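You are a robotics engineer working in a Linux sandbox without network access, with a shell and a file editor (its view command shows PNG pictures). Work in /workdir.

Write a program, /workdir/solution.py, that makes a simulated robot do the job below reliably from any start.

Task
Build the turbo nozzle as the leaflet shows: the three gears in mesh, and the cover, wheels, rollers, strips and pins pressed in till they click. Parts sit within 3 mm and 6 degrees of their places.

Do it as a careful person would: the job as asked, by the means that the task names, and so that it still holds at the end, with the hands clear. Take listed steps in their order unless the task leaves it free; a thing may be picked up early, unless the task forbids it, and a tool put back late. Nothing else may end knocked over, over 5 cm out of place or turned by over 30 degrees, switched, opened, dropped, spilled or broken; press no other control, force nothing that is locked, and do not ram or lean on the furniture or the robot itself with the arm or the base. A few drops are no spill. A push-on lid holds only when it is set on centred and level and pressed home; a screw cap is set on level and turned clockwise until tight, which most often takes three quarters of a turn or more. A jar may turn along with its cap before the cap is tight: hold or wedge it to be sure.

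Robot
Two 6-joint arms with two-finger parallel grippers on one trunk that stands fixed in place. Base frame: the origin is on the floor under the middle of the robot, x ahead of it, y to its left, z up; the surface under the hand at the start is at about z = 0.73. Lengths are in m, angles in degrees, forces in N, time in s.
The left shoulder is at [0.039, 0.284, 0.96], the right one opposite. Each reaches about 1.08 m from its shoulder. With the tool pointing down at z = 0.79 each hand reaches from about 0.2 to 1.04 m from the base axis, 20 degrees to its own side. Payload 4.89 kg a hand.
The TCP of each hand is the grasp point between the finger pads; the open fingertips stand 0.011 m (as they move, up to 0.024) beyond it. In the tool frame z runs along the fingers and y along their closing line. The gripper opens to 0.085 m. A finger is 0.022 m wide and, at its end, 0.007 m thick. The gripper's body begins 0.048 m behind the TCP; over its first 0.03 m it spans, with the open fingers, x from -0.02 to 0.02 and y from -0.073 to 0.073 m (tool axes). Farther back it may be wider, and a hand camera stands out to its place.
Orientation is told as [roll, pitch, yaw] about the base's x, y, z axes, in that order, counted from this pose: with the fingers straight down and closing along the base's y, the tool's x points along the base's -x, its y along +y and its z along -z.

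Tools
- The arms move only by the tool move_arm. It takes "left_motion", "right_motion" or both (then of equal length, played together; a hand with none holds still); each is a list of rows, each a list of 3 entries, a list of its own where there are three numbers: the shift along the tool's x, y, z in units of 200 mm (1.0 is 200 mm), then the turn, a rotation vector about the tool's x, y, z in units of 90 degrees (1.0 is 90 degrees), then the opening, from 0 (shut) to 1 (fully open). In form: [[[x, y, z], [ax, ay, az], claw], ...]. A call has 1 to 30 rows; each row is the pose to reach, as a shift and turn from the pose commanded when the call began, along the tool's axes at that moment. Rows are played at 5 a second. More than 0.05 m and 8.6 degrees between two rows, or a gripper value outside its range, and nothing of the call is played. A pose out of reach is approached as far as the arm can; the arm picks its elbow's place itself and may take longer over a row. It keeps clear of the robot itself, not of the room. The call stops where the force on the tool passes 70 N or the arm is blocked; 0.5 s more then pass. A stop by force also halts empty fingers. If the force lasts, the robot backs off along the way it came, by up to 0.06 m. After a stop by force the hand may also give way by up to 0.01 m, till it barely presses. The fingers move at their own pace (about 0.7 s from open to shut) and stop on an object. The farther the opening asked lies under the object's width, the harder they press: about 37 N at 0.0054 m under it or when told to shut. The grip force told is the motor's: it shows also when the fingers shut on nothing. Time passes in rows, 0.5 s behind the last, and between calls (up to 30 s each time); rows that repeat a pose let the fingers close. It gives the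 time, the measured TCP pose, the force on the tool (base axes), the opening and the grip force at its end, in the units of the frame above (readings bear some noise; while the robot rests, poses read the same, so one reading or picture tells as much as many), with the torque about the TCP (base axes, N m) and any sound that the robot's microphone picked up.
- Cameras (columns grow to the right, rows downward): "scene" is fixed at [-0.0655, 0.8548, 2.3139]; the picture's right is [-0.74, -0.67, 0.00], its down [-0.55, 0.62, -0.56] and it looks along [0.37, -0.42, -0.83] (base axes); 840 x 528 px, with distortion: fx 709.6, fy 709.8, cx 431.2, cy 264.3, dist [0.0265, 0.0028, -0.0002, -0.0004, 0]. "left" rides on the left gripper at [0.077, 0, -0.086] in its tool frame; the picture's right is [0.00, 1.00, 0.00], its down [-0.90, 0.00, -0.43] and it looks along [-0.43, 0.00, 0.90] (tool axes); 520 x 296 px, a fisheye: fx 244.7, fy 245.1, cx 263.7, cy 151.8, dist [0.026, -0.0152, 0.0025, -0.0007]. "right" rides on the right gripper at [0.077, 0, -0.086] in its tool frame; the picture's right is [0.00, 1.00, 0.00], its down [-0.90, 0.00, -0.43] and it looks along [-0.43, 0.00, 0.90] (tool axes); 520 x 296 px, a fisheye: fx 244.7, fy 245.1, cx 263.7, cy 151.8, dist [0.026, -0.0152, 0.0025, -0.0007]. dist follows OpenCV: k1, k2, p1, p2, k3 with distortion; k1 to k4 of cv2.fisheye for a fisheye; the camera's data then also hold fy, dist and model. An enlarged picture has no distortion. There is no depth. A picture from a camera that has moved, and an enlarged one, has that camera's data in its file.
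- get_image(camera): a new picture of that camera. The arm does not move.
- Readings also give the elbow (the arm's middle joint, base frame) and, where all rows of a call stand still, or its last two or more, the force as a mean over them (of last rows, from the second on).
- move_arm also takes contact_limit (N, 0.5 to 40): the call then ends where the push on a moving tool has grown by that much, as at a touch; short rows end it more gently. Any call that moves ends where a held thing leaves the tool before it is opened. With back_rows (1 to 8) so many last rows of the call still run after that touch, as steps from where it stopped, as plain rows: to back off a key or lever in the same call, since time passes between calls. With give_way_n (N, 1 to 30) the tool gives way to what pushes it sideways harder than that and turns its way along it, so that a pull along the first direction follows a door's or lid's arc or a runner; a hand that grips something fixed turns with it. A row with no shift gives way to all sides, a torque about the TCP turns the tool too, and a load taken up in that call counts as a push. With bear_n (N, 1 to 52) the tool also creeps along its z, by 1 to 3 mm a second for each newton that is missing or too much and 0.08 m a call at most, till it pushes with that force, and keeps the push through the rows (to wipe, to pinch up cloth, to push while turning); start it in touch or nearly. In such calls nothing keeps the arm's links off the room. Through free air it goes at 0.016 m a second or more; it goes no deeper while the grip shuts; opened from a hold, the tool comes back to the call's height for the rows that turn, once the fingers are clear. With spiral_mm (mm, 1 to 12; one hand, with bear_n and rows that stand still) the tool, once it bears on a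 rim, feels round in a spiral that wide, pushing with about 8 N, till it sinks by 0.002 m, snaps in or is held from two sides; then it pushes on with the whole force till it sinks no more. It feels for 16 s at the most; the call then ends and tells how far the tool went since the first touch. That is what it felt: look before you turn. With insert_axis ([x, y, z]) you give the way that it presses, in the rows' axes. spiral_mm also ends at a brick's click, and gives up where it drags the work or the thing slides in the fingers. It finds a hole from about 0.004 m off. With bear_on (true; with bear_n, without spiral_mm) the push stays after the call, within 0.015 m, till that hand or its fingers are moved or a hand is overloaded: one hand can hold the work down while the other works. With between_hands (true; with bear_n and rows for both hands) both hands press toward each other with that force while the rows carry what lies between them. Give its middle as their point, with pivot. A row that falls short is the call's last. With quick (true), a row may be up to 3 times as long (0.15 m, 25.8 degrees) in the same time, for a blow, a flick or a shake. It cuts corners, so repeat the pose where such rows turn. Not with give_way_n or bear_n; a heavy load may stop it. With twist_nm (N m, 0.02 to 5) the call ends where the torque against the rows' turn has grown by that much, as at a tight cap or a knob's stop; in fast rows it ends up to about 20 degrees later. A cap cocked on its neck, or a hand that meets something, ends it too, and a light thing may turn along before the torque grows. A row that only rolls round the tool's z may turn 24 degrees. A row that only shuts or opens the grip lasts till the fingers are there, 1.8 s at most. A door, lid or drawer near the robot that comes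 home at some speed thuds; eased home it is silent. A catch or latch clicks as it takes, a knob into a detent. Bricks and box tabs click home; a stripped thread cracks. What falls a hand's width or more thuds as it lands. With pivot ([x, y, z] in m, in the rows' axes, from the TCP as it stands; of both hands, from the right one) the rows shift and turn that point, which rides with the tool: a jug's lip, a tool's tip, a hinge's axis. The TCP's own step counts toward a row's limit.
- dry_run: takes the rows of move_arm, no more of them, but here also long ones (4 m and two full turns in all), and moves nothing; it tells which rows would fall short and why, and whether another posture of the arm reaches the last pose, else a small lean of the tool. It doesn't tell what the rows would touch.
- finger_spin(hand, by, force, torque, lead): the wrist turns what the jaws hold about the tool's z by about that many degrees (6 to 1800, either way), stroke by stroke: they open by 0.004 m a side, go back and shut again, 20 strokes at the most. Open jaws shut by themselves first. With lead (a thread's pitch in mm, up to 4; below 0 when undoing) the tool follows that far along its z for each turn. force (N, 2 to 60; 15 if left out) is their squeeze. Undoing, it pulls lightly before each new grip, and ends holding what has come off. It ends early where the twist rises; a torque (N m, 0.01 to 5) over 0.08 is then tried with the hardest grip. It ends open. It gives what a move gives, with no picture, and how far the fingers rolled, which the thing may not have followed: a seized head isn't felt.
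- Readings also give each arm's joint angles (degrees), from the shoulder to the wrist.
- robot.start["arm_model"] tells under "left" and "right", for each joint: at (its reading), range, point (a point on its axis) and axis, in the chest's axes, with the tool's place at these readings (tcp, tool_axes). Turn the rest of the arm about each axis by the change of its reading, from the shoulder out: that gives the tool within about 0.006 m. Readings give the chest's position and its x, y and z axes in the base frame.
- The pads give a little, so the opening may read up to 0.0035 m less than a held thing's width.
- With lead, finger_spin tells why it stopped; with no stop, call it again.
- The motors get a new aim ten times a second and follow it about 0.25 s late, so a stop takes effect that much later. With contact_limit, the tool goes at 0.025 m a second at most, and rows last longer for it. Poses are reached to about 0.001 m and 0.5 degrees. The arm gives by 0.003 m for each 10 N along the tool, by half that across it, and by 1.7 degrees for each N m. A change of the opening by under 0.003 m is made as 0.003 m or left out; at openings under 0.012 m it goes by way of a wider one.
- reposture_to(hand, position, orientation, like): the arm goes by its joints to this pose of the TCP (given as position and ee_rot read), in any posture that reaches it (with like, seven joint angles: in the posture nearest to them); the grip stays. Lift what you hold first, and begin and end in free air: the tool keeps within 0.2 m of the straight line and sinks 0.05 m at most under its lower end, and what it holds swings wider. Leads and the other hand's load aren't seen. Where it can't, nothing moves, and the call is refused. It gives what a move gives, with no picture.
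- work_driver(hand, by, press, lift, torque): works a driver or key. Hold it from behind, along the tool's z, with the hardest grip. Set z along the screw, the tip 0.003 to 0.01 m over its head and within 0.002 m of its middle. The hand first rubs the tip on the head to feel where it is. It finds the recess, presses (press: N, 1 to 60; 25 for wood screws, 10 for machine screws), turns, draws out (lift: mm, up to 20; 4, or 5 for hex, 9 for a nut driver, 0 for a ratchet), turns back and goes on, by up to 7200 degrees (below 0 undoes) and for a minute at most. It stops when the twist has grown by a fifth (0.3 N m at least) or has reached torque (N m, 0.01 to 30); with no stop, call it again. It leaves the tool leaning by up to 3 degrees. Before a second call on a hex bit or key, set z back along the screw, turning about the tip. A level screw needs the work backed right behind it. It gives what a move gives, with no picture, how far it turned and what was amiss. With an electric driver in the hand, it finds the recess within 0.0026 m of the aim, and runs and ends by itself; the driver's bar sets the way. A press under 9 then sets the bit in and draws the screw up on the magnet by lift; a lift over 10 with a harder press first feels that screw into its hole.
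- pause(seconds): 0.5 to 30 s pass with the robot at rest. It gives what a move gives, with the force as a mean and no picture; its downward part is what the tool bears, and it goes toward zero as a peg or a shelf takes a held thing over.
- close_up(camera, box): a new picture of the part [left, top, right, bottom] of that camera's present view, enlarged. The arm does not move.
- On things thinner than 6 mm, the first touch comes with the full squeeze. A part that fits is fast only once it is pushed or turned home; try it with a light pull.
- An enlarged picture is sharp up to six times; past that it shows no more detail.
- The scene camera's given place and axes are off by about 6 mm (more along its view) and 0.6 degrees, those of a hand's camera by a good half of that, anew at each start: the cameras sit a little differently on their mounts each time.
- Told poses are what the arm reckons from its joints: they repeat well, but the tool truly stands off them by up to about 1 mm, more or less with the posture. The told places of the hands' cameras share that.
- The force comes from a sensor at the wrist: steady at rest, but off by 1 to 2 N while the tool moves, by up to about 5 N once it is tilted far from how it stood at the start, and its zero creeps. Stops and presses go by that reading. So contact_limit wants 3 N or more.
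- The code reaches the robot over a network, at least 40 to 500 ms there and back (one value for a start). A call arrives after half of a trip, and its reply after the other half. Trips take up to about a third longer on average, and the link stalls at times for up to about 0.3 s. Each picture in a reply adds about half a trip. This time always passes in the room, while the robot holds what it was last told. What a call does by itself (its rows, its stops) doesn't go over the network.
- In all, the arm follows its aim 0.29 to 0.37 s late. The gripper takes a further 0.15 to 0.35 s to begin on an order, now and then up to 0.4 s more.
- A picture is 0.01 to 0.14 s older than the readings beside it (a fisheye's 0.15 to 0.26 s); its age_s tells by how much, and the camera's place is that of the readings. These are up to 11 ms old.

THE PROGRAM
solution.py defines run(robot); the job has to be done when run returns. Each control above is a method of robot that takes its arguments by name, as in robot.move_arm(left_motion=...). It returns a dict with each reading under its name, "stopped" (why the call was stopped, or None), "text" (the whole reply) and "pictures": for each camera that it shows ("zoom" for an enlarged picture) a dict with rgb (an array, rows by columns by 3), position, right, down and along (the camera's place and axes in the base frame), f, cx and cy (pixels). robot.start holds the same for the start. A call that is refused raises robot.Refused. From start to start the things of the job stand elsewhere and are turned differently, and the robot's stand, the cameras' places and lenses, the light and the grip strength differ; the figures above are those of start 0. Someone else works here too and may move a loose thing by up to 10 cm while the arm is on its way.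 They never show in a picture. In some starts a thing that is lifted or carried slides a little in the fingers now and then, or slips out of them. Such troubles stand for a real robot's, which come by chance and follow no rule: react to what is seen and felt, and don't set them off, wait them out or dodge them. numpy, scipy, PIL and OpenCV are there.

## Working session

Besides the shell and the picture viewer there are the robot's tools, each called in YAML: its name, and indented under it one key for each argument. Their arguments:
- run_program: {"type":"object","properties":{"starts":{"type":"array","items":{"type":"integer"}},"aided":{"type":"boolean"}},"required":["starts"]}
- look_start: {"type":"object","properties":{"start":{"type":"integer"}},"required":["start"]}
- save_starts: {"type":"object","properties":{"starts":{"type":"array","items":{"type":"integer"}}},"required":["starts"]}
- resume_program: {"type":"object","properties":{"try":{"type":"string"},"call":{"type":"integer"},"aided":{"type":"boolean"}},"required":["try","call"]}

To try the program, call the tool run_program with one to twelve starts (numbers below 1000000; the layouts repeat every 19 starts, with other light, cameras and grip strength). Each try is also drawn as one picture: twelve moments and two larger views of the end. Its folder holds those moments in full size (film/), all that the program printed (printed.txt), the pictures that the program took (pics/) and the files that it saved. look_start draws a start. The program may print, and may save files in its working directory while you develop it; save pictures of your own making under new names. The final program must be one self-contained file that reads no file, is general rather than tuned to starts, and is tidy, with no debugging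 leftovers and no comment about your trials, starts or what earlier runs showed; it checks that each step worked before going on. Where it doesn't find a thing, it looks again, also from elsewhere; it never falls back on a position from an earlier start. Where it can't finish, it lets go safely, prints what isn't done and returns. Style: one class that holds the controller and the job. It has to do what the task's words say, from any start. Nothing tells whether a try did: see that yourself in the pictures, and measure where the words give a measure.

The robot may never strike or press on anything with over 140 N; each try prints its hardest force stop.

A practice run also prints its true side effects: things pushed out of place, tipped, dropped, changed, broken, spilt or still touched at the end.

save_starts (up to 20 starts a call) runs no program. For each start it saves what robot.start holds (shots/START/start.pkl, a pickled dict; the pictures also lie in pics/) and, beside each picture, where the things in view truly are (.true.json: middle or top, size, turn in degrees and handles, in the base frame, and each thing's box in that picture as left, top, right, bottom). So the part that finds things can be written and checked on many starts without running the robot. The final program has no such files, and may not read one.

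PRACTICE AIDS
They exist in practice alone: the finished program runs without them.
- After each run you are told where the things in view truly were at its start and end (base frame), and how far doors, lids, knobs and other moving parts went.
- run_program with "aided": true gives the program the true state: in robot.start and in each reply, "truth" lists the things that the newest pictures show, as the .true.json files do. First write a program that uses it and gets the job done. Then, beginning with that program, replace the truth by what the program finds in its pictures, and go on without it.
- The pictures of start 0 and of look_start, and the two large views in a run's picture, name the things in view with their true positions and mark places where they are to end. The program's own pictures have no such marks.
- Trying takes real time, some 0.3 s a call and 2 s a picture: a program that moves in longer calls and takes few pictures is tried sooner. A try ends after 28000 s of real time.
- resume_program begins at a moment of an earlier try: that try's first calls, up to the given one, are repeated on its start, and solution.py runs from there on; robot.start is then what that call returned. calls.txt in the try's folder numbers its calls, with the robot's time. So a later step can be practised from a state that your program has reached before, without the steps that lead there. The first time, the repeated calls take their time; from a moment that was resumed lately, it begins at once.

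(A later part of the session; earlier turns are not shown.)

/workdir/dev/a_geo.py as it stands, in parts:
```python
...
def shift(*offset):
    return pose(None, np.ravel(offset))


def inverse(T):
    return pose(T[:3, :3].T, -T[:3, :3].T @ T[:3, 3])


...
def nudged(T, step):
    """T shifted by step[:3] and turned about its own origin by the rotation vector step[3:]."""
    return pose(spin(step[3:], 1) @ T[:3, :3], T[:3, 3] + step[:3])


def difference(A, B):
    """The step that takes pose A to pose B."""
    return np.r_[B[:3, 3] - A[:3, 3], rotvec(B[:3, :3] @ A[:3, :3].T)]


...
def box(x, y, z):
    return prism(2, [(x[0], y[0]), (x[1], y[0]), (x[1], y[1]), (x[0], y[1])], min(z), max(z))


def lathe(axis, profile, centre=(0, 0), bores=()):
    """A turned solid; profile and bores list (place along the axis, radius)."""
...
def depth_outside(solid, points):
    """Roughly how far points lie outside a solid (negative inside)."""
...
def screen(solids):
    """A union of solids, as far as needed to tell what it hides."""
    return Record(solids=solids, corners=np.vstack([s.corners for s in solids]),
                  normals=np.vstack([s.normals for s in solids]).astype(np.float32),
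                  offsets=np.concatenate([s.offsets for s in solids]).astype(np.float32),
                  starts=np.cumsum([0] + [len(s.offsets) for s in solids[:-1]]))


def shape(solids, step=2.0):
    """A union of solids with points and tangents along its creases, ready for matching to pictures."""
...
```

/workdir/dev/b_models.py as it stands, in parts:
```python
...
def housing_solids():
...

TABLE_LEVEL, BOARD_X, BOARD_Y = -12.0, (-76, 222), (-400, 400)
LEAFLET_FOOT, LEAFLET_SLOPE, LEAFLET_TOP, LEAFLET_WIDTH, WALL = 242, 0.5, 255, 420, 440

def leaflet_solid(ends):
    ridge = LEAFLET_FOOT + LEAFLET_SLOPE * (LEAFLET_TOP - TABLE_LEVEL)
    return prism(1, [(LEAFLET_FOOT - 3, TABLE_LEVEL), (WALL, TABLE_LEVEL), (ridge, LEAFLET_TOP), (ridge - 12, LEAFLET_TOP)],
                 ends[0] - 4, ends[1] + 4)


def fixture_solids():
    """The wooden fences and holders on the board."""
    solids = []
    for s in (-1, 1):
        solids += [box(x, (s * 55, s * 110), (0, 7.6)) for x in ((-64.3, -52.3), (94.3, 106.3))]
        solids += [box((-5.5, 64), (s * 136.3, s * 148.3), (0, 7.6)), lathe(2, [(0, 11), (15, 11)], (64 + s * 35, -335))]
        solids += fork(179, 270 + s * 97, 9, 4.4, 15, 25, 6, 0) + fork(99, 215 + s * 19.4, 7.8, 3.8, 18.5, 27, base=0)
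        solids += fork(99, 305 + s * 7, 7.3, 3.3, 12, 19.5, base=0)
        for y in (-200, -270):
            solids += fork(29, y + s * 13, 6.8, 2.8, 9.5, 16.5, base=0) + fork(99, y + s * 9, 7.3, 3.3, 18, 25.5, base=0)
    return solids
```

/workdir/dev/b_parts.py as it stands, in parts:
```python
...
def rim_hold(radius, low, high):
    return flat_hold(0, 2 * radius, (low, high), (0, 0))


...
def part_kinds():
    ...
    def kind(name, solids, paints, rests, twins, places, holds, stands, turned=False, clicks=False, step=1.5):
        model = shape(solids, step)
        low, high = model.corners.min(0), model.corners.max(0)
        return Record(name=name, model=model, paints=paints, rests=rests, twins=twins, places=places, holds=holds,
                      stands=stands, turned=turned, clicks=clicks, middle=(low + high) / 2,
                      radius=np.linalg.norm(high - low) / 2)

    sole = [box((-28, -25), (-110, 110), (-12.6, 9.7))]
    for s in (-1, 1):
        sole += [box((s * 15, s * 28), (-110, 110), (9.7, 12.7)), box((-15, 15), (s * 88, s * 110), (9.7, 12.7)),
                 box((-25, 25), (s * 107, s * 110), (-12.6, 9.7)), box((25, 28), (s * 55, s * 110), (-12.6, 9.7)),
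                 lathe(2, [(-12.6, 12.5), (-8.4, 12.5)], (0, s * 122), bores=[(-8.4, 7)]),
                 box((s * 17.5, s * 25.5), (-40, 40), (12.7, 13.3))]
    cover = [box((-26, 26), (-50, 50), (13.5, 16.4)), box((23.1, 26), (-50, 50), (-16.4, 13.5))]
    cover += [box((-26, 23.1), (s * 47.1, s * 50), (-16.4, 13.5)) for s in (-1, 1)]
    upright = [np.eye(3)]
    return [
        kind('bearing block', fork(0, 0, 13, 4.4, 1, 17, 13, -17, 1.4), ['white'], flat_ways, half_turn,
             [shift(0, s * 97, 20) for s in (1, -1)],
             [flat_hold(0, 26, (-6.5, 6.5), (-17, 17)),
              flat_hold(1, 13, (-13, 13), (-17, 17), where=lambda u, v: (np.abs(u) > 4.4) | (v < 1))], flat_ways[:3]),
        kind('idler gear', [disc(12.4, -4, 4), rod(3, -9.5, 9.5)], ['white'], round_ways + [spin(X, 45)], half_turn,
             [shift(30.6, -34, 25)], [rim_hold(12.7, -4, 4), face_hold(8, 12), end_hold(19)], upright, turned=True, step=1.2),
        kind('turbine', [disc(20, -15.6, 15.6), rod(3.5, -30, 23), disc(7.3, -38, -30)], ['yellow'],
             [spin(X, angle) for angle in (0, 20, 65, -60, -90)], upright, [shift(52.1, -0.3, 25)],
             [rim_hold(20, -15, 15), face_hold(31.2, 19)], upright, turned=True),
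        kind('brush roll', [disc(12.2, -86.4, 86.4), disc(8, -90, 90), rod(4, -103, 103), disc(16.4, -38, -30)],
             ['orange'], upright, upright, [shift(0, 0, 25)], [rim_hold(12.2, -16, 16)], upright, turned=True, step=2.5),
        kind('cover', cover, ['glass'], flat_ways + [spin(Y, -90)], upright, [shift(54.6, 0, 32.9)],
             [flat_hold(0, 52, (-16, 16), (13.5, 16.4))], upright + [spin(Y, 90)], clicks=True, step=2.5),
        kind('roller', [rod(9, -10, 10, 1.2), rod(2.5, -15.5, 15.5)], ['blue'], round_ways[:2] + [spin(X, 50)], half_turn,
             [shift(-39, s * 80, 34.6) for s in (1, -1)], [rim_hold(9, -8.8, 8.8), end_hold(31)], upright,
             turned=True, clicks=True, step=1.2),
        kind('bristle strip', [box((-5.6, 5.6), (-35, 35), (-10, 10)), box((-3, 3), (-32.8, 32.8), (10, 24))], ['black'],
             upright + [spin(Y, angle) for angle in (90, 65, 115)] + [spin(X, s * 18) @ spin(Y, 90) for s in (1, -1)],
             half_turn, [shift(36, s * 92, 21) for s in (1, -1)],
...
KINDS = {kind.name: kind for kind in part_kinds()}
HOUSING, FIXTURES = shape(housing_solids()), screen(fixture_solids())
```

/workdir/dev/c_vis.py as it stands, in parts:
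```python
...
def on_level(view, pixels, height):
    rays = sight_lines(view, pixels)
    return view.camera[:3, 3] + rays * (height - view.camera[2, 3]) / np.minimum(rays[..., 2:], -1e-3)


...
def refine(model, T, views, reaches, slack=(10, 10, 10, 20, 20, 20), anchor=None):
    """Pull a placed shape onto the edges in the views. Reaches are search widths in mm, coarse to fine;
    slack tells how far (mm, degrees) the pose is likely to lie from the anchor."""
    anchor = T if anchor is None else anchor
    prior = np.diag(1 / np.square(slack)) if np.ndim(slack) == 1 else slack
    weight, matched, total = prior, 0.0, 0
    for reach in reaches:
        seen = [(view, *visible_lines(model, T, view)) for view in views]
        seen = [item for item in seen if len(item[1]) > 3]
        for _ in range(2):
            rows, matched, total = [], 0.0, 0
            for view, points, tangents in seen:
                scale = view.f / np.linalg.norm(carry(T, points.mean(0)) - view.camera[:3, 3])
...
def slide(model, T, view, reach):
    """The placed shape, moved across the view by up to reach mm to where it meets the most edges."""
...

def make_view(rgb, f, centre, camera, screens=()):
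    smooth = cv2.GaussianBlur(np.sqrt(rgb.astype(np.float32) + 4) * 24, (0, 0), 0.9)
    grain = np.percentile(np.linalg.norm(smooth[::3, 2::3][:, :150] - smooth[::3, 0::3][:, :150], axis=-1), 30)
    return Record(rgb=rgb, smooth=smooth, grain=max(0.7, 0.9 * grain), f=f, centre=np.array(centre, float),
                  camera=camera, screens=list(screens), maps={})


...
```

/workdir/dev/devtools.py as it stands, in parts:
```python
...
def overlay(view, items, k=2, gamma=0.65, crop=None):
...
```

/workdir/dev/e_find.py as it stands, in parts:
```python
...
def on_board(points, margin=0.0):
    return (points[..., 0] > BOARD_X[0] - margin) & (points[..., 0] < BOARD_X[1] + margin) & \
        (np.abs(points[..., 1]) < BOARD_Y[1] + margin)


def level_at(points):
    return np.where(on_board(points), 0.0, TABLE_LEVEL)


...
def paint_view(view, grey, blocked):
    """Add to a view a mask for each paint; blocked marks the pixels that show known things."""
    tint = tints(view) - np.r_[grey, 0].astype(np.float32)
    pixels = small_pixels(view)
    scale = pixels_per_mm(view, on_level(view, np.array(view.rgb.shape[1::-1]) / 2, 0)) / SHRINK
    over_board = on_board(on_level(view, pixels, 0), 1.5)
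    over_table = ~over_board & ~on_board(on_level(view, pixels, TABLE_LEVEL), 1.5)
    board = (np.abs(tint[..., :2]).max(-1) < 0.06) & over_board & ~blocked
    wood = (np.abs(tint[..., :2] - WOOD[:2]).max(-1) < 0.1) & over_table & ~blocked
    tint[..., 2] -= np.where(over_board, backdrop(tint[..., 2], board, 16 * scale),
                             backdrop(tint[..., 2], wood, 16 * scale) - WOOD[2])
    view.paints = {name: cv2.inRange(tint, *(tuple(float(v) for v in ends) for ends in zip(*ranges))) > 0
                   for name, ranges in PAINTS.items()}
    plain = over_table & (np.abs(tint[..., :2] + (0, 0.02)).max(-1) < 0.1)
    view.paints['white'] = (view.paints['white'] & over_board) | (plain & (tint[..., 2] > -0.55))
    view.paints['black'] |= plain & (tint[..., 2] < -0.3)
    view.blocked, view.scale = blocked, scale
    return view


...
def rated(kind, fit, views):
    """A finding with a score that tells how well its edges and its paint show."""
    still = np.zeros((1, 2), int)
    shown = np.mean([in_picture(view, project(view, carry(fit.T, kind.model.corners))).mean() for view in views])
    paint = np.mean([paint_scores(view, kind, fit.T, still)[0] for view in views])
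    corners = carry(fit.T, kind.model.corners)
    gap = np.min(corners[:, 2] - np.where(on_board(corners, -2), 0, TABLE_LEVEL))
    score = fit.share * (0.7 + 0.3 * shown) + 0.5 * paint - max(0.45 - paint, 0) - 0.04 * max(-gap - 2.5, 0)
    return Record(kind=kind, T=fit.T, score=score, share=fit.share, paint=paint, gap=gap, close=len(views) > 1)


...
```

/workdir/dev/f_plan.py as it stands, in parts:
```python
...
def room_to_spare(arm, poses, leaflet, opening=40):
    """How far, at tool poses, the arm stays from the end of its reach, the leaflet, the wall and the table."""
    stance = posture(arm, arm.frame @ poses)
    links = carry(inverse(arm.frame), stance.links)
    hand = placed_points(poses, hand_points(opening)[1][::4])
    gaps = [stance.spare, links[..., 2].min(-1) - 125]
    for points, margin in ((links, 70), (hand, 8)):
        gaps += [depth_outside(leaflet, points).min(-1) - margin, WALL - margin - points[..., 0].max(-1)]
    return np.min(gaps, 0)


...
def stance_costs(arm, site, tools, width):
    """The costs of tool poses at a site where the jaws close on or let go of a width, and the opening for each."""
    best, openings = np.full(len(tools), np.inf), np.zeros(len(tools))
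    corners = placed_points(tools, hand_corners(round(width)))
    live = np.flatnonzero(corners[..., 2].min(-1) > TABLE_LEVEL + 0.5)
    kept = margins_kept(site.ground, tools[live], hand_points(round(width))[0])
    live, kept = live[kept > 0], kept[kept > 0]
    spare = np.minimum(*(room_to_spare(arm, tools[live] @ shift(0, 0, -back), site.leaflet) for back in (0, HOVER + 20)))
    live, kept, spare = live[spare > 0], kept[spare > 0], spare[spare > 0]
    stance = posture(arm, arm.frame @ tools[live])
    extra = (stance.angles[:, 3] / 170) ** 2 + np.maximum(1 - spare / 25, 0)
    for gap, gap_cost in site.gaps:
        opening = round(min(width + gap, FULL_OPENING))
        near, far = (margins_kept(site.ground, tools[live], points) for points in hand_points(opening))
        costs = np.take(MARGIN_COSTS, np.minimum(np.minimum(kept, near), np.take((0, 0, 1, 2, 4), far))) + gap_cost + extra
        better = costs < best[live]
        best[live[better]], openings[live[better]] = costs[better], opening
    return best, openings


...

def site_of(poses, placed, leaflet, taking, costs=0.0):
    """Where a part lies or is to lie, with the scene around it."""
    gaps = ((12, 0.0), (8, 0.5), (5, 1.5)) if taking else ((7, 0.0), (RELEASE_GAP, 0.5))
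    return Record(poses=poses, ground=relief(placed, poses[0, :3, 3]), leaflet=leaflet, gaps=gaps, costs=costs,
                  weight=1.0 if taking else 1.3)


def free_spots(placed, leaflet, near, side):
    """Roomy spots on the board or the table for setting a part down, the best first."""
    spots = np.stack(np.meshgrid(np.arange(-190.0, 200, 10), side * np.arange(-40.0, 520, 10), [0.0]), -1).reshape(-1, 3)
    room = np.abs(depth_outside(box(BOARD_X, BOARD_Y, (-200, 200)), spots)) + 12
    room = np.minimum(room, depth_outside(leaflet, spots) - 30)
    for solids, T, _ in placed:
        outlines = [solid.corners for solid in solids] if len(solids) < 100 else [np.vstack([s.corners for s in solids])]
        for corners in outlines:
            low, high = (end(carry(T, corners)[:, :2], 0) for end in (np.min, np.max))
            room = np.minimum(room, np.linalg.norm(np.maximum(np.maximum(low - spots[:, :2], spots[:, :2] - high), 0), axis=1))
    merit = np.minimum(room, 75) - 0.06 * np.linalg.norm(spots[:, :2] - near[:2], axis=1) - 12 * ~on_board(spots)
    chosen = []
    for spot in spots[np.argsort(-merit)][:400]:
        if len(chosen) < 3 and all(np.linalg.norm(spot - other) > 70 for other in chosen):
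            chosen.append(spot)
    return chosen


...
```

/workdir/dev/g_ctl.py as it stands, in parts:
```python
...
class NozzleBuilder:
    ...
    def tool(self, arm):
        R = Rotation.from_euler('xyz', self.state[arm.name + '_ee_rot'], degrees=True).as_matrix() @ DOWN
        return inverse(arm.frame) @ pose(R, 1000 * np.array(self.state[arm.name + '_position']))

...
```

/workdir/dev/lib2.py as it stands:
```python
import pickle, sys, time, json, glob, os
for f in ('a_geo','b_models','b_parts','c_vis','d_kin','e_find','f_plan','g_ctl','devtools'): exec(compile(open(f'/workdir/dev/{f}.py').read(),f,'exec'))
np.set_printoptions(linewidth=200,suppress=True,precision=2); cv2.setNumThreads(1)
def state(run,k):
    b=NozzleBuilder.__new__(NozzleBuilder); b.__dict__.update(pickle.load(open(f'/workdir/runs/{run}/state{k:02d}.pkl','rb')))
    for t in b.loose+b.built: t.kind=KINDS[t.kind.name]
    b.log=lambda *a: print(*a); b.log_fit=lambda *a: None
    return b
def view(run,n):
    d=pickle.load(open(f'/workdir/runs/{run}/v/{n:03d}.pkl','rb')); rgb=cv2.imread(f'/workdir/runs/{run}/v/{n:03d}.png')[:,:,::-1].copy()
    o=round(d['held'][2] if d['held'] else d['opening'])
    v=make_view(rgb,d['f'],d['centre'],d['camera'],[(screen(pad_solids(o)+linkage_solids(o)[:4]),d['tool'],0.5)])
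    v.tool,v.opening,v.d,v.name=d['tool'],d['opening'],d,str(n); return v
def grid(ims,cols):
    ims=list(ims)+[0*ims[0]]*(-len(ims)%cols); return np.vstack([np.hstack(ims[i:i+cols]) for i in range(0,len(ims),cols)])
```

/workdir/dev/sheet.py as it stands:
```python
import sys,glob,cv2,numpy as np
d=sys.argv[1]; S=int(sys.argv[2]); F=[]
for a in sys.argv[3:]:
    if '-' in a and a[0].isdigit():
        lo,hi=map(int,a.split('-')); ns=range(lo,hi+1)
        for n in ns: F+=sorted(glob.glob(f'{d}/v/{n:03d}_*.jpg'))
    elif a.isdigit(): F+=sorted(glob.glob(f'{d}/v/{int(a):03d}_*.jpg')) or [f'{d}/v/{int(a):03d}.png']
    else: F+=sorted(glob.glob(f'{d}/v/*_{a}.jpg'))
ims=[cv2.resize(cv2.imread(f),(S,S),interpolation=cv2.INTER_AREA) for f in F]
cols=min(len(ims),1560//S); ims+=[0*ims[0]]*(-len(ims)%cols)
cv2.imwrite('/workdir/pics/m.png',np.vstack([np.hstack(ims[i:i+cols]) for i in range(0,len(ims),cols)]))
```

View /workdir/pics/m.png

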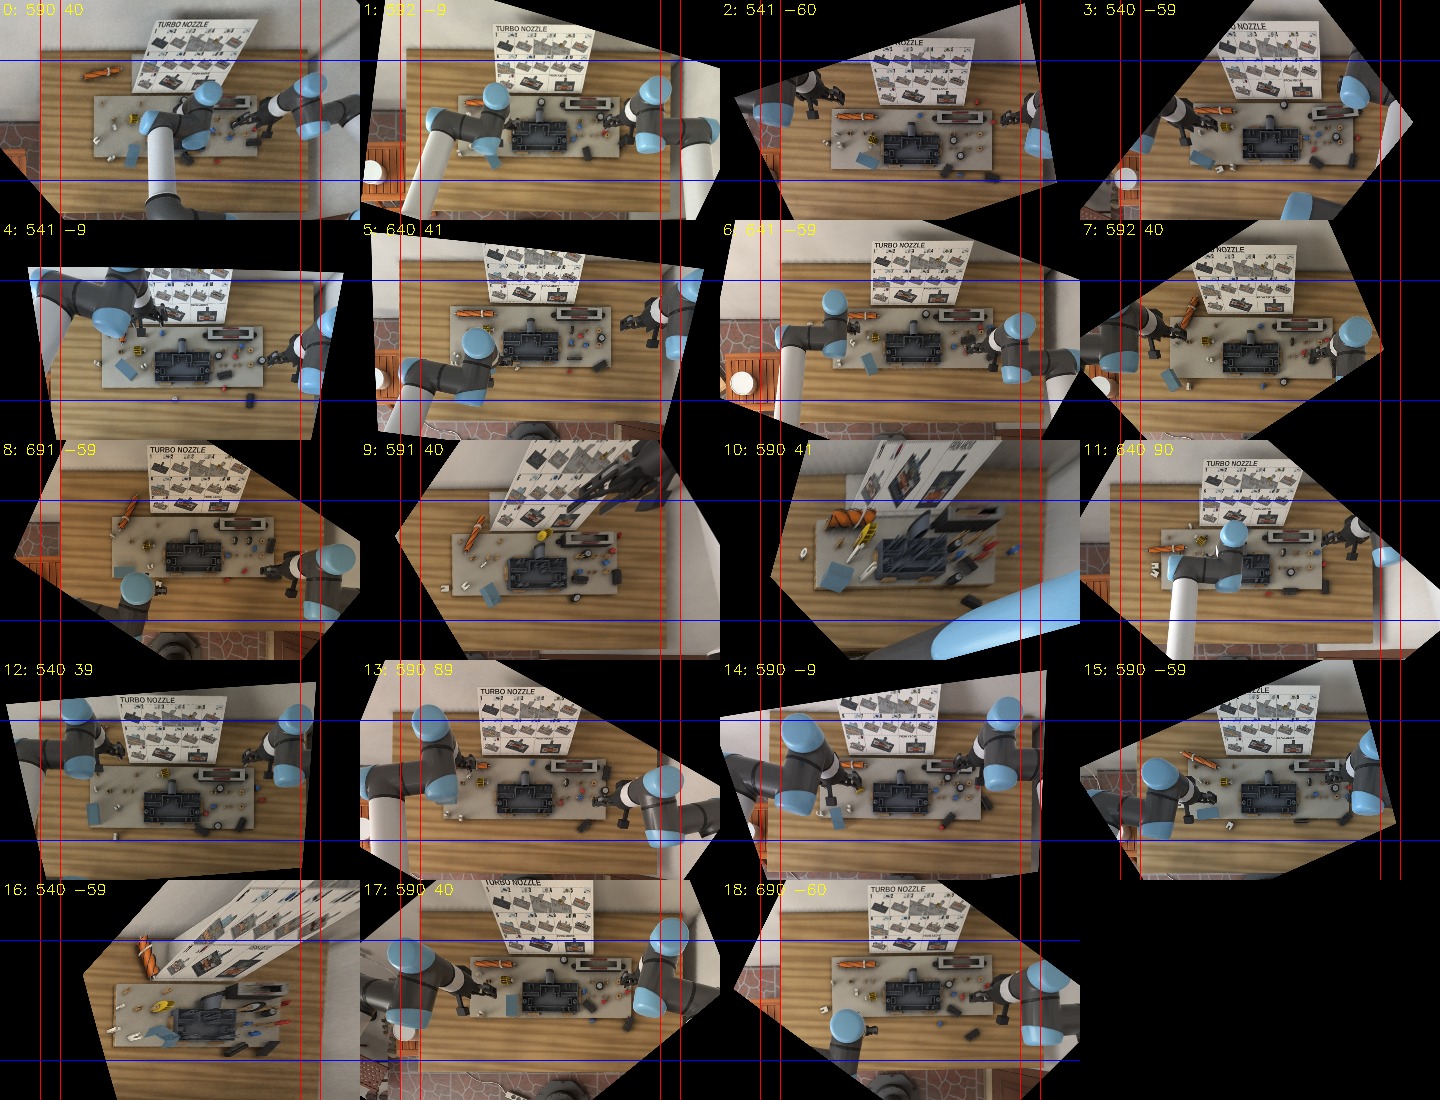

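```bash
cd /workdir; ls runs/013_start0/v | grep align | tr '\n' ' '; grep -n "housing here\|in hand\|touch" runs/013_start0/log.txt | cut -c1-120 | tail -42; python3 dev/sheet.py runs/013_start0 390 align
```

```text
024_align.jpg 029_align.jpg 034_align.jpg 039_align.jpg 059_align.jpg 064_align.jpg 073_align.jpg 082_align.jpg 091_align.jpg 103_align.jpg 129_align.jpg 134_align.jpg 143_align.jpg 152_align.jpg 74:  468 in hand [-0.2   0.74 -0.49  1.36 -0.76  0.72] 0.57 138
75:  468 housing here [ 0.11  0.79 -1.14  0.02  0.05  0.07] 0.50 888
77:  476 touch [ 0.03 -0.34  7.68  0.73 -0.21  0.1 ] [0.4 0.6 0.8] 
92:  530 in hand [-0.19 -0.49 -0.22  0.04  0.58 -0.29] 0.79 154
93:  530 housing here [ 0.37 -0.9   0.21  0.01  0.02 -0.11] 0.74 358
95:  538 touch [ 0.11 -0.09  0.99  0.11 -0.   -0.04] [0.2 0.2 0.3] 
112:  597 in hand [ 0.2  -0.07  0.54 -0.3   0.06 -0.48] 0.88 128
114:  605 touch [-0.06  0.21 -1.26  0.1   0.1   0.26] [-1.3  0.4 -0.2]
119:  644 in hand [ 0.3  -0.6  -0.32 -0.    0.17 -0.29] 0.74 152
120:  644 housing here [-0.   -0.41 -0.2   0.03 -0.   -0.17] 0.72 712
123:  652 touch [-0.09  0.39  0.93  0.1   0.1   0.04] [-0.1 -0.4  1.8] 
138:  712 in hand [-0.58 -0.27  0.12 -1.61  2.43  1.03] 0.68 200
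140:  718 touch [-0.08  0.1  -0.16 -0.03  0.01 -0.01] [0.2 0.9 0.9]
145:  760 in hand [-0.43 -0.27 -0.22 -1.54 -1.29  0.4 ] 0.63 221
146:  760 housing here [ 1.36 -0.37 -0.02  0.04  0.03 -0.19] 0.75 578
148:  768 touch [-0.12 -0.28  6.49 -0.15  0.15 -0.07] [0.3 0.9 1.2] 
163:  820 in hand [1.66 0.09 0.4  0.26 4.2  0.1 ] 0.68 193
165:  828 touch [ 0.14  0.18 -1.3  -0.11  0.06 -0.19] [ 0.7 -0.3  1.3]
170:  871 in hand [ 0.37 -0.58  0.18 -0.73  0.36 -0.72] 0.73 178
171:  871 housing here [ 0.63 -0.51  0.44 -0.03 -0.01 -0.22] 0.77 769
173:  879 touch [ 0.27  0.04  3.68 -0.43 -0.05 -0.3 ] [0.5 0.2 1.3] 
194:  975 in hand [ 1.68 -0.21 -0.49  0.52 -0.09  0.52] 0.82 243
196:  982 touch [-0.09 -0.61 -2.14 -0.21  0.35  0.04] [0.6 0.5 1. ]
201: 1021 in hand [-0.07 -0.27 -0.29 -0.05  0.   -0.38] 0.88 96
202: 1021 housing here [ 1.68 -0.57 -0.53  0.01  0.03 -0.12] 0.64 413
205: 1030 touch [-0.4  -0.13  0.35  0.03 -0.   -0.12] [0.  0.1 1.4] 
228: 1198 in hand [ 0.13 -0.04 -0.18  0.3   0.   -0.19] 0.87 97
229: 1198 housing here [ 0.45 -0.25 -0.23  0.01 -0.01 -0.26] 0.71 460
231: 1206 touch [-0.34 -0.01 -0.17 -0.01 -0.3   0.34] [ 0.6 -0.2  1.3] 
248: 1260 in hand [ 0.02 -0.48  0.3  -0.95 -0.08 -0.02] 0.87 408
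249: 1260 housing here [-0.54 -1.03  1.26 -0.06 -0.04  0.25] 0.50 507
251: 1268 touch [ 0.87 -0.03  0.65  0.44 -0.21 -0.05] [-0.2  0.1  1.5] 
259: 1309 in hand [ 0.76  1.09 -0.17 -0.    0.12 -0.43] 0.82 130
261: 1317 touch [-0.02  0.44 -0.93  0.22 -0.   -0.09] [0.3 0.1 0.2]
266: 1365 in hand [ 0.32  0.78 -0.05 -0.46 -0.05  0.35] 0.79 120
267: 1365 housing here [-0.8   3.07  1.    0.06 -0.03  0.14] 0.43 625
269: 1372 touch [-0.21  0.1  13.   -0.21 -0.23  0.1 ] [0.1 0.3 1.8] 
285: 1428 in hand [-0.84 -0.34  0.29 -0.69  0.04  0.53] 0.82 137
287: 1434 touch [-0.09 -0.06 -0.12  0.06  0.    0.01] [0.3 1.1 0.3]
292: 1482 in hand [ 0.36 -0.48  0.11  0.78 -1.12 -0.76] 0.44 119
293: 1482 housing here [ 1.11 -0.57 -0.75  0.06  0.03 -0.08] 0.64 495
295: 1489 touch [ 0.01  0.27 11.15 -0.11  0.11  0.1 ] [ 0.5  0.2 -1.9] 
```

View /workdir/pics/m.png

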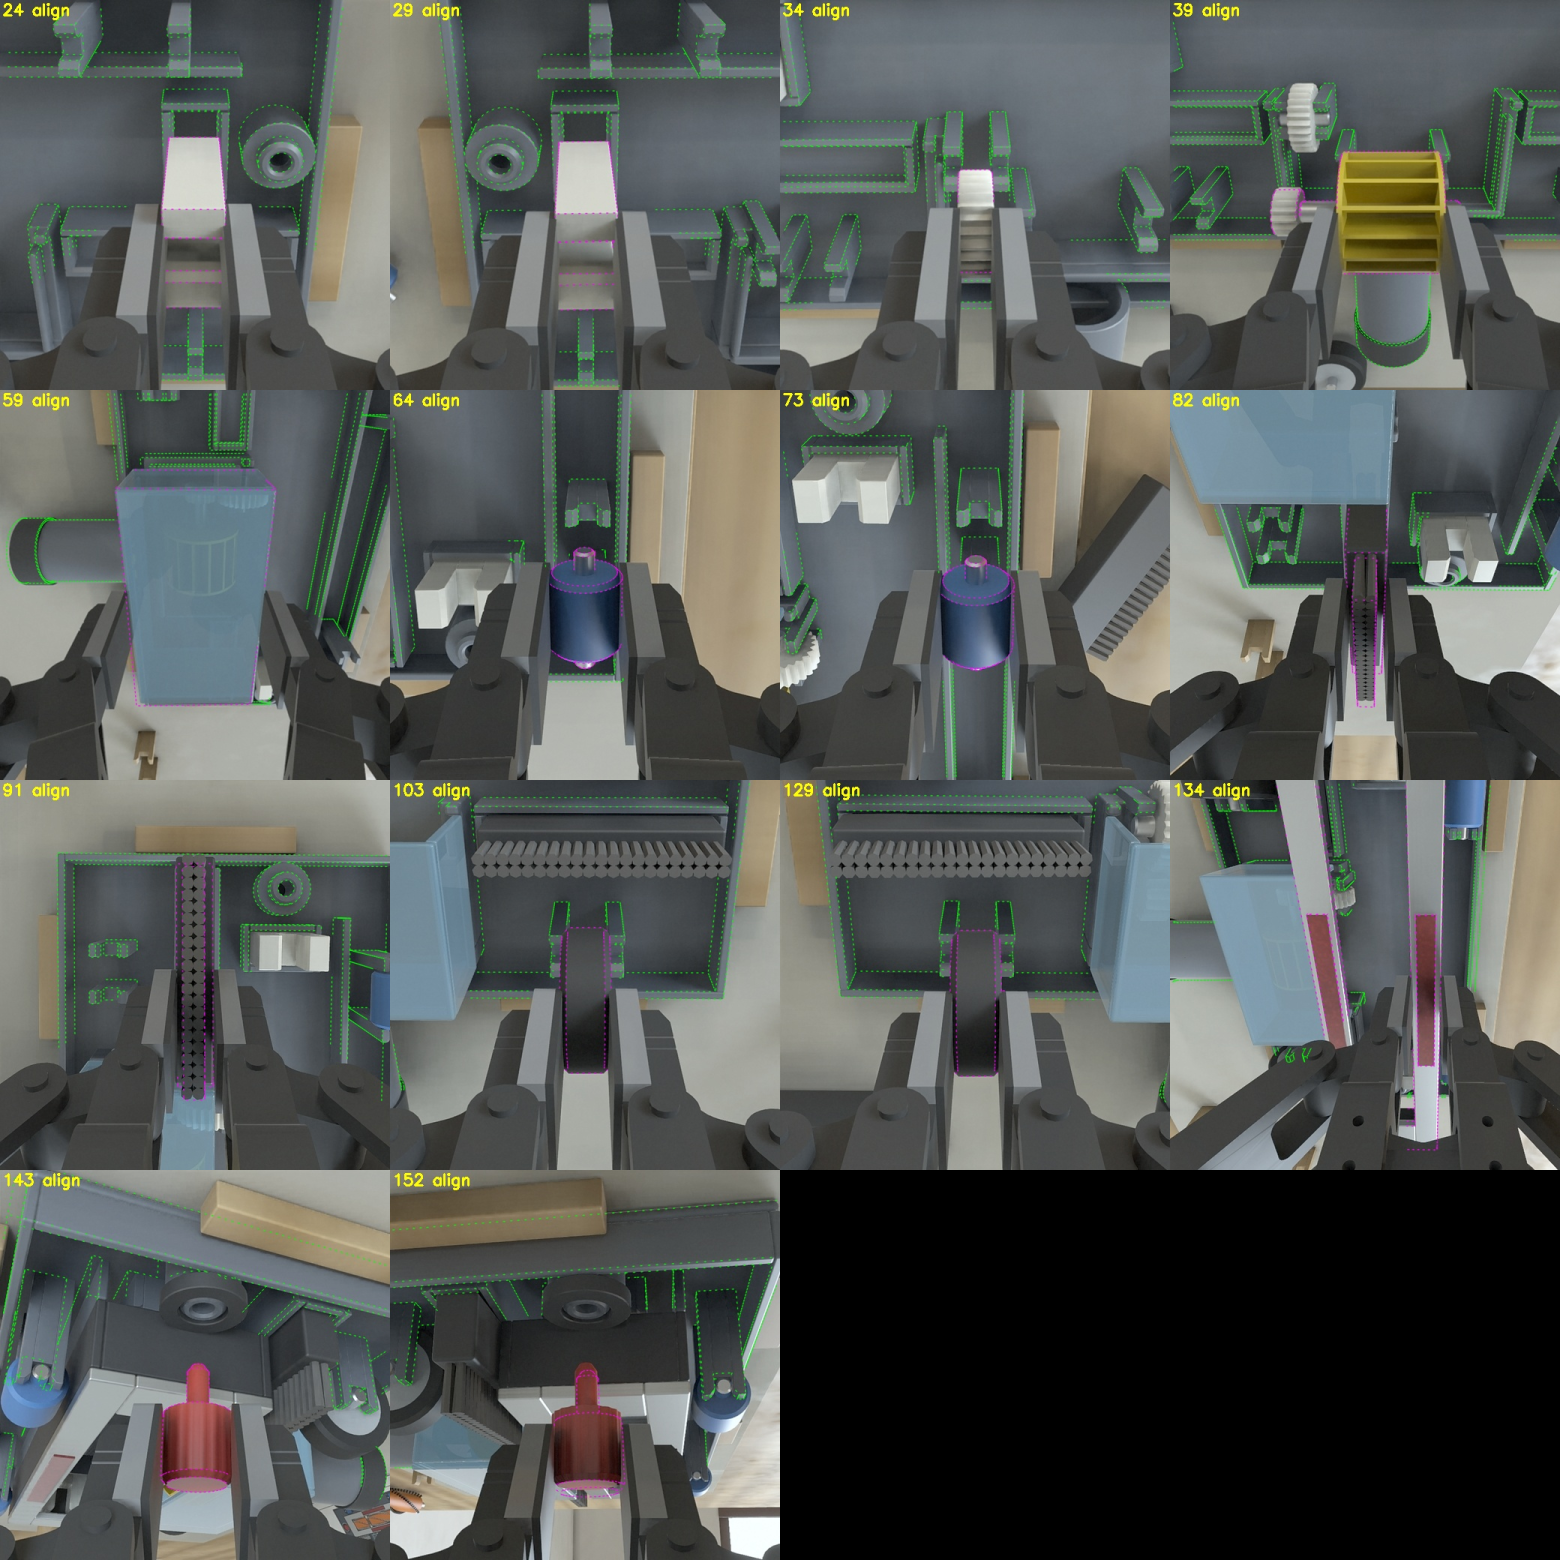

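```bash
cd /workdir; cp -r dev /tmp/dev_ctx3; python3 - <<'E'
import re
def sub(f,a,b,n=1):
    s=open(f).read(); assert s.count(a)>=1,(f,a); open(f,'w').write(s.replace(a,b) if n==0 else s.replace(a,b,n))
f='dev/b_models.py'
sub(f,"TABLE_LEVEL, BOARD_X, BOARD_Y = -12.0, (-76, 222), (-400, 400)\nLEAFLET_FOOT, LEAFLET_SLOPE, LEAFLET_TOP, LEAFLET_WIDTH, WALL = 242, 0.5, 255, 420, 440",
 "TABLE_LEVEL, BOARD_LEVEL, BOARD_X, BOARD_Y = -13.0, -1.0, (-76, 222), (-400, 400)\nLEAFLET_FOOT, LEAFLET_SLOPE, LEAFLET_TOP, LEAFLET_WIDTH = 242, 0.5, 255, 420\nBACK_WALL, SIDE_WALL = 440, -700")
sub(f,"(WALL, TABLE_LEVEL)","(BACK_WALL, TABLE_LEVEL)")
sub(f,'''def fixture_solids():
    """The wooden fences and holders on the board."""
    solids = []
    for s in (-1, 1):
        solids += [box(x, (s * 55, s * 110), (0, 7.6)) for x in ((-64.3, -52.3), (94.3, 106.3))]
        solids += [box((-5.5, 64), (s * 136.3, s * 148.3), (0, 7.6)), lathe(2, [(0, 11), (15, 11)], (64 + s * 35, -335))]
''','''def fence_solids():
    """The wooden fences that keep the housing on its spot."""
    sides = [(x, (s * 55, s * 110)) for x in ((-64.3, -52.3), (94.3, 106.3)) for s in (-1, 1)]
    sides += [((-5.5, 64), (s * 136.3, s * 148.3)) for s in (-1, 1)]
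    return [box(x, y, (BOARD_LEVEL, 7.6)) for x, y in sides]


def holder_solids():
    """The wooden holders for parts on the board."""
    solids = []
    for s in (-1, 1):
        solids += [lathe(2, [(0, 11), (15, 11)], (64 + s * 35, -335))]
''')
f='dev/b_parts.py'
sub(f,"HOUSING, FIXTURES = shape(housing_solids()), screen(fixture_solids())","HOUSING, HOLDERS = shape(housing_solids() + fence_solids()), screen(holder_solids())")
sub(f,"[rim_hold(12.2, -16, 16)]","[rim_hold(15, -16, 16)]")
sub(f,"lathe(2, [(-12.6, 12.5), (-8.4, 12.5)], (0, s * 122), bores=[(-8.4, 7)])","lathe(2, [(-12.6, 12.5), (-8.7, 12.5)], (0, s * 122), bores=[(-8.7, 7)])")
f='dev/e_find.py'
sub(f,"return np.where(on_board(points), 0.0, TABLE_LEVEL)","return np.where(on_board(points), BOARD_LEVEL, TABLE_LEVEL)")
sub(f,"np.where(on_board(corners, -2), 0, TABLE_LEVEL)","np.where(on_board(corners, -2), BOARD_LEVEL, TABLE_LEVEL)")
sub(f,"over_board = on_board(on_level(view, pixels, 0), 1.5)","over_board = on_board(on_level(view, pixels, BOARD_LEVEL), 1.5)")
sub(f,"0.04 * max(-gap - 2.5, 0)","0.04 * max(-gap - 2, 0)")
f='dev/f_plan.py'
sub(f,"the leaflet, the wall and the table","the leaflet, the walls and the table")
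sub(f,"gaps += [depth_outside(leaflet, points).min(-1) - margin, WALL - margin - points[..., 0].max(-1)]",
 "nearest = np.minimum(depth_outside(leaflet, points), np.minimum(BACK_WALL - points[..., 0], points[..., 1] - SIDE_WALL))\n        gaps.append(nearest.min(-1) - margin)")
sub(f,"side * np.arange(-40.0, 520, 10)","side * np.arange(-40.0, 500 if side > 0 else 380, 10)")
sub(f,'''    extra = (stance.angles[:, 3] / 170) ** 2 + np.maximum(1 - spare / 25, 0)
''','''    extra = (stance.angles[:, 3] / 170) ** 2 + np.maximum(1 - spare / 25, 0)
    for failed in site.failed:
        alike = np.abs(np.sum(tools[live, :3, 1:3] * failed[:3, 1:3], 1)).min(-1) > np.cos(np.radians(12))
        extra = extra + 4 * (alike & (np.linalg.norm(tools[live, :3, 3] - failed[:3, 3], axis=1) < 14))
''')
sub(f,'''def site_of(poses, placed, leaflet, taking, costs=0.0):
    """Where a part lies or is to lie, with the scene around it."""''','''def site_of(poses, placed, leaflet, taking, costs=0.0, failed=()):
    """Where a part lies or is to lie, with the scene around it and the tool poses that did not work there."""''')
sub(f,"weight=1.0 if taking else 1.3)","weight=1.0 if taking else 1.3, failed=failed)")
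f='dev/c_vis.py'
sub(f,'''def make_view(''','''def relocate(model, T, view, prior, reaches, turns=()):
    """Match a shape that should be at a pose but may have shifted by up to the longest of some reaches, or turned."""
    starts = [T] + [slide(model, T, view, reach) for reach in reaches]
    starts += [slide(model, nudged(T, np.r_[0, 0, 0, angles]), view, reaches[-1]) for angles in turns]
    fits = []
    for i, start in enumerate(starts):
        if all(np.abs(difference(start, other)).max() > 0.6 for other in starts[:i]):
            fits.append(refine(model, start, [view], (1.5, 1.0, 0.6, 0.4), prior, T))
            step = difference(T, fits[-1].T)
            fits[-1].merit = fits[-1].share - 0.03 * np.log1p(step @ prior @ step)
    return max(fits, key=lambda fit: fit.merit)


def belief(slack, axes=np.eye(3)):
    """A prior for a pose that is likely off by so many mm along, and degrees about, some axes."""
    axes = np.kron(np.eye(2), axes)
    return axes @ np.diag(1 / np.square(slack)) @ axes.T


def make_view(''')
sub(f,"prior = np.diag(1 / np.square(slack)) if np.ndim(slack) == 1 else slack","prior = belief(slack) if np.ndim(slack) == 1 else slack")
E
cat > dev/t20.py <<'E'
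exec(open('/workdir/dev/lib2.py').read())
run='013_start0'; ims=[]
SOLE=shape(HOUSING.solids+[])
for n in (24,29,34,39,59,64,73,82,91,103,129,134,143,152):
    v=view(run,n); name,grip,w=v.d['held']; kind=KINDS[name]; t0=time.time()
    exp=v.tool@inverse(grip); R=v.tool[:3,:3]
    fit=relocate(kind.model,exp,v,belief((1,0.3,0.7,1,4,1),R),(3,10),[R[:,1]*a for a in (-14,14)]); t1=time.time()
    v.screens+=[(kind.model,fit.T,1.0)]+[(KINDS[k].model,T,0.0) for k,T in v.d['built'] if k!='brush roll']
    spot=shift(fit.T[:3,3]-32*Z)
    fr=relocate(HOUSING,np.eye(4),v,belief((1.3,1.3,0.6,0.1,0.1,0.25)),(1.5,3.5)); t2=time.time()
    ax=np.kron(np.eye(2),R)
    print(n,name[:6],ax.T@difference(exp,fit.T),'%.2f'%fit.share,'|',difference(spot,fr.T@spot)[[0,1,2,5]],'%.2f %d  t %.1f %.1f'%(fr.share,fr.total,t1-t0,t2-t1))
    if n in (59,134,143,152): ims.append(cv2.resize(overlay(v,[(HOUSING,fr.T),(kind.model,fit.T)]),(700,700),interpolation=cv2.INTER_AREA))
cv2.imwrite('pics/m.png',grid(ims,2))
E
export OMP_NUM_THREADS=1 OPENBLAS_NUM_THREADS=1; python3 dev/t20.py
```

```text
24 bearin [ 2.05  0.06  0.21 -0.13  0.17  0.05] 0.93 | [-0.27  0.21  0.09  0.12] 0.70 790  t 0.1 0.1
29 bearin [-0.44 -0.4  -0.14  1.09  0.65 -0.42] 0.87 | [-0.03 -0.09  0.41 -0.  ] 0.70 840  t 0.1 0.1
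34 idler  [ 0.75 -0.08  0.21  0.17  0.   -0.26] 0.92 | [ 0.03  0.34  0.01 -0.08] 0.67 816  t 0.1 0.1
39 turbin [ 0.22 -0.13 -0.36  0.23 -1.7  -0.  ] 0.78 | [-0.08  0.18  0.54  0.04] 0.65 1176  t 0.1 0.1
59 cover [ 0.17  1.29 -0.08  1.68  0.27 -0.07] 0.74 | [-1.99  0.75  0.21  0.15] 0.66 962  t 0.1 0.3
64 roller [-0.14 -0.49 -0.3   0.04  0.59 -0.3 ] 0.79 | [ 0.38 -0.87  0.01 -0.13] 0.69 470  t 0.1 0.1
73 roller [ 0.39 -0.6  -0.44 -0.    0.2  -0.27] 0.75 | [ 0.   -0.42 -0.15 -0.16] 0.69 807  t 0.1 0.1
82 bristl [ 3.04 -0.26  0.53 -0.86 10.73 -0.07] 0.72 | [ 1.34 -0.41 -0.02 -0.2 ] 0.71 736  t 0.1 0.2
91 bristl [ 0.3  -0.6   0.33 -0.69  0.2  -0.71] 0.73 | [ 0.62 -0.52  0.44 -0.23] 0.71 922  t 0.1 0.2
103 wheel [-0.02 -0.27 -0.38 -0.05  0.06 -0.39] 0.88 | [ 1.32 -0.36  0.09 -0.12] 0.64 504  t 0.1 0.2
129 wheel [ 0.16 -0.04 -0.23  0.31  0.02 -0.19] 0.87 | [ 0.49 -0.22 -0.21 -0.24] 0.66 605  t 0.1 0.1
134 sole [ 0.01 -0.49  0.33 -0.92 -0.08 -0.02] 0.87 | [ 1.55 -0.61 -0.08 -0.1 ] 0.62 670  t 0.1 0.4
143 lock p [ 0.33  0.78 -0.06 -0.46 -0.05  0.35] 0.79 | [ 2.29  0.85 -0.3  -0.09] 0.62 818  t 0.1 0.6
152 lock p [ 2.42 -0.85  0.41  0.71 -0.55 -0.7 ] 0.78 | [ 1.13 -0.57 -0.74 -0.06] 0.59 672  t 0.1 0.4
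```

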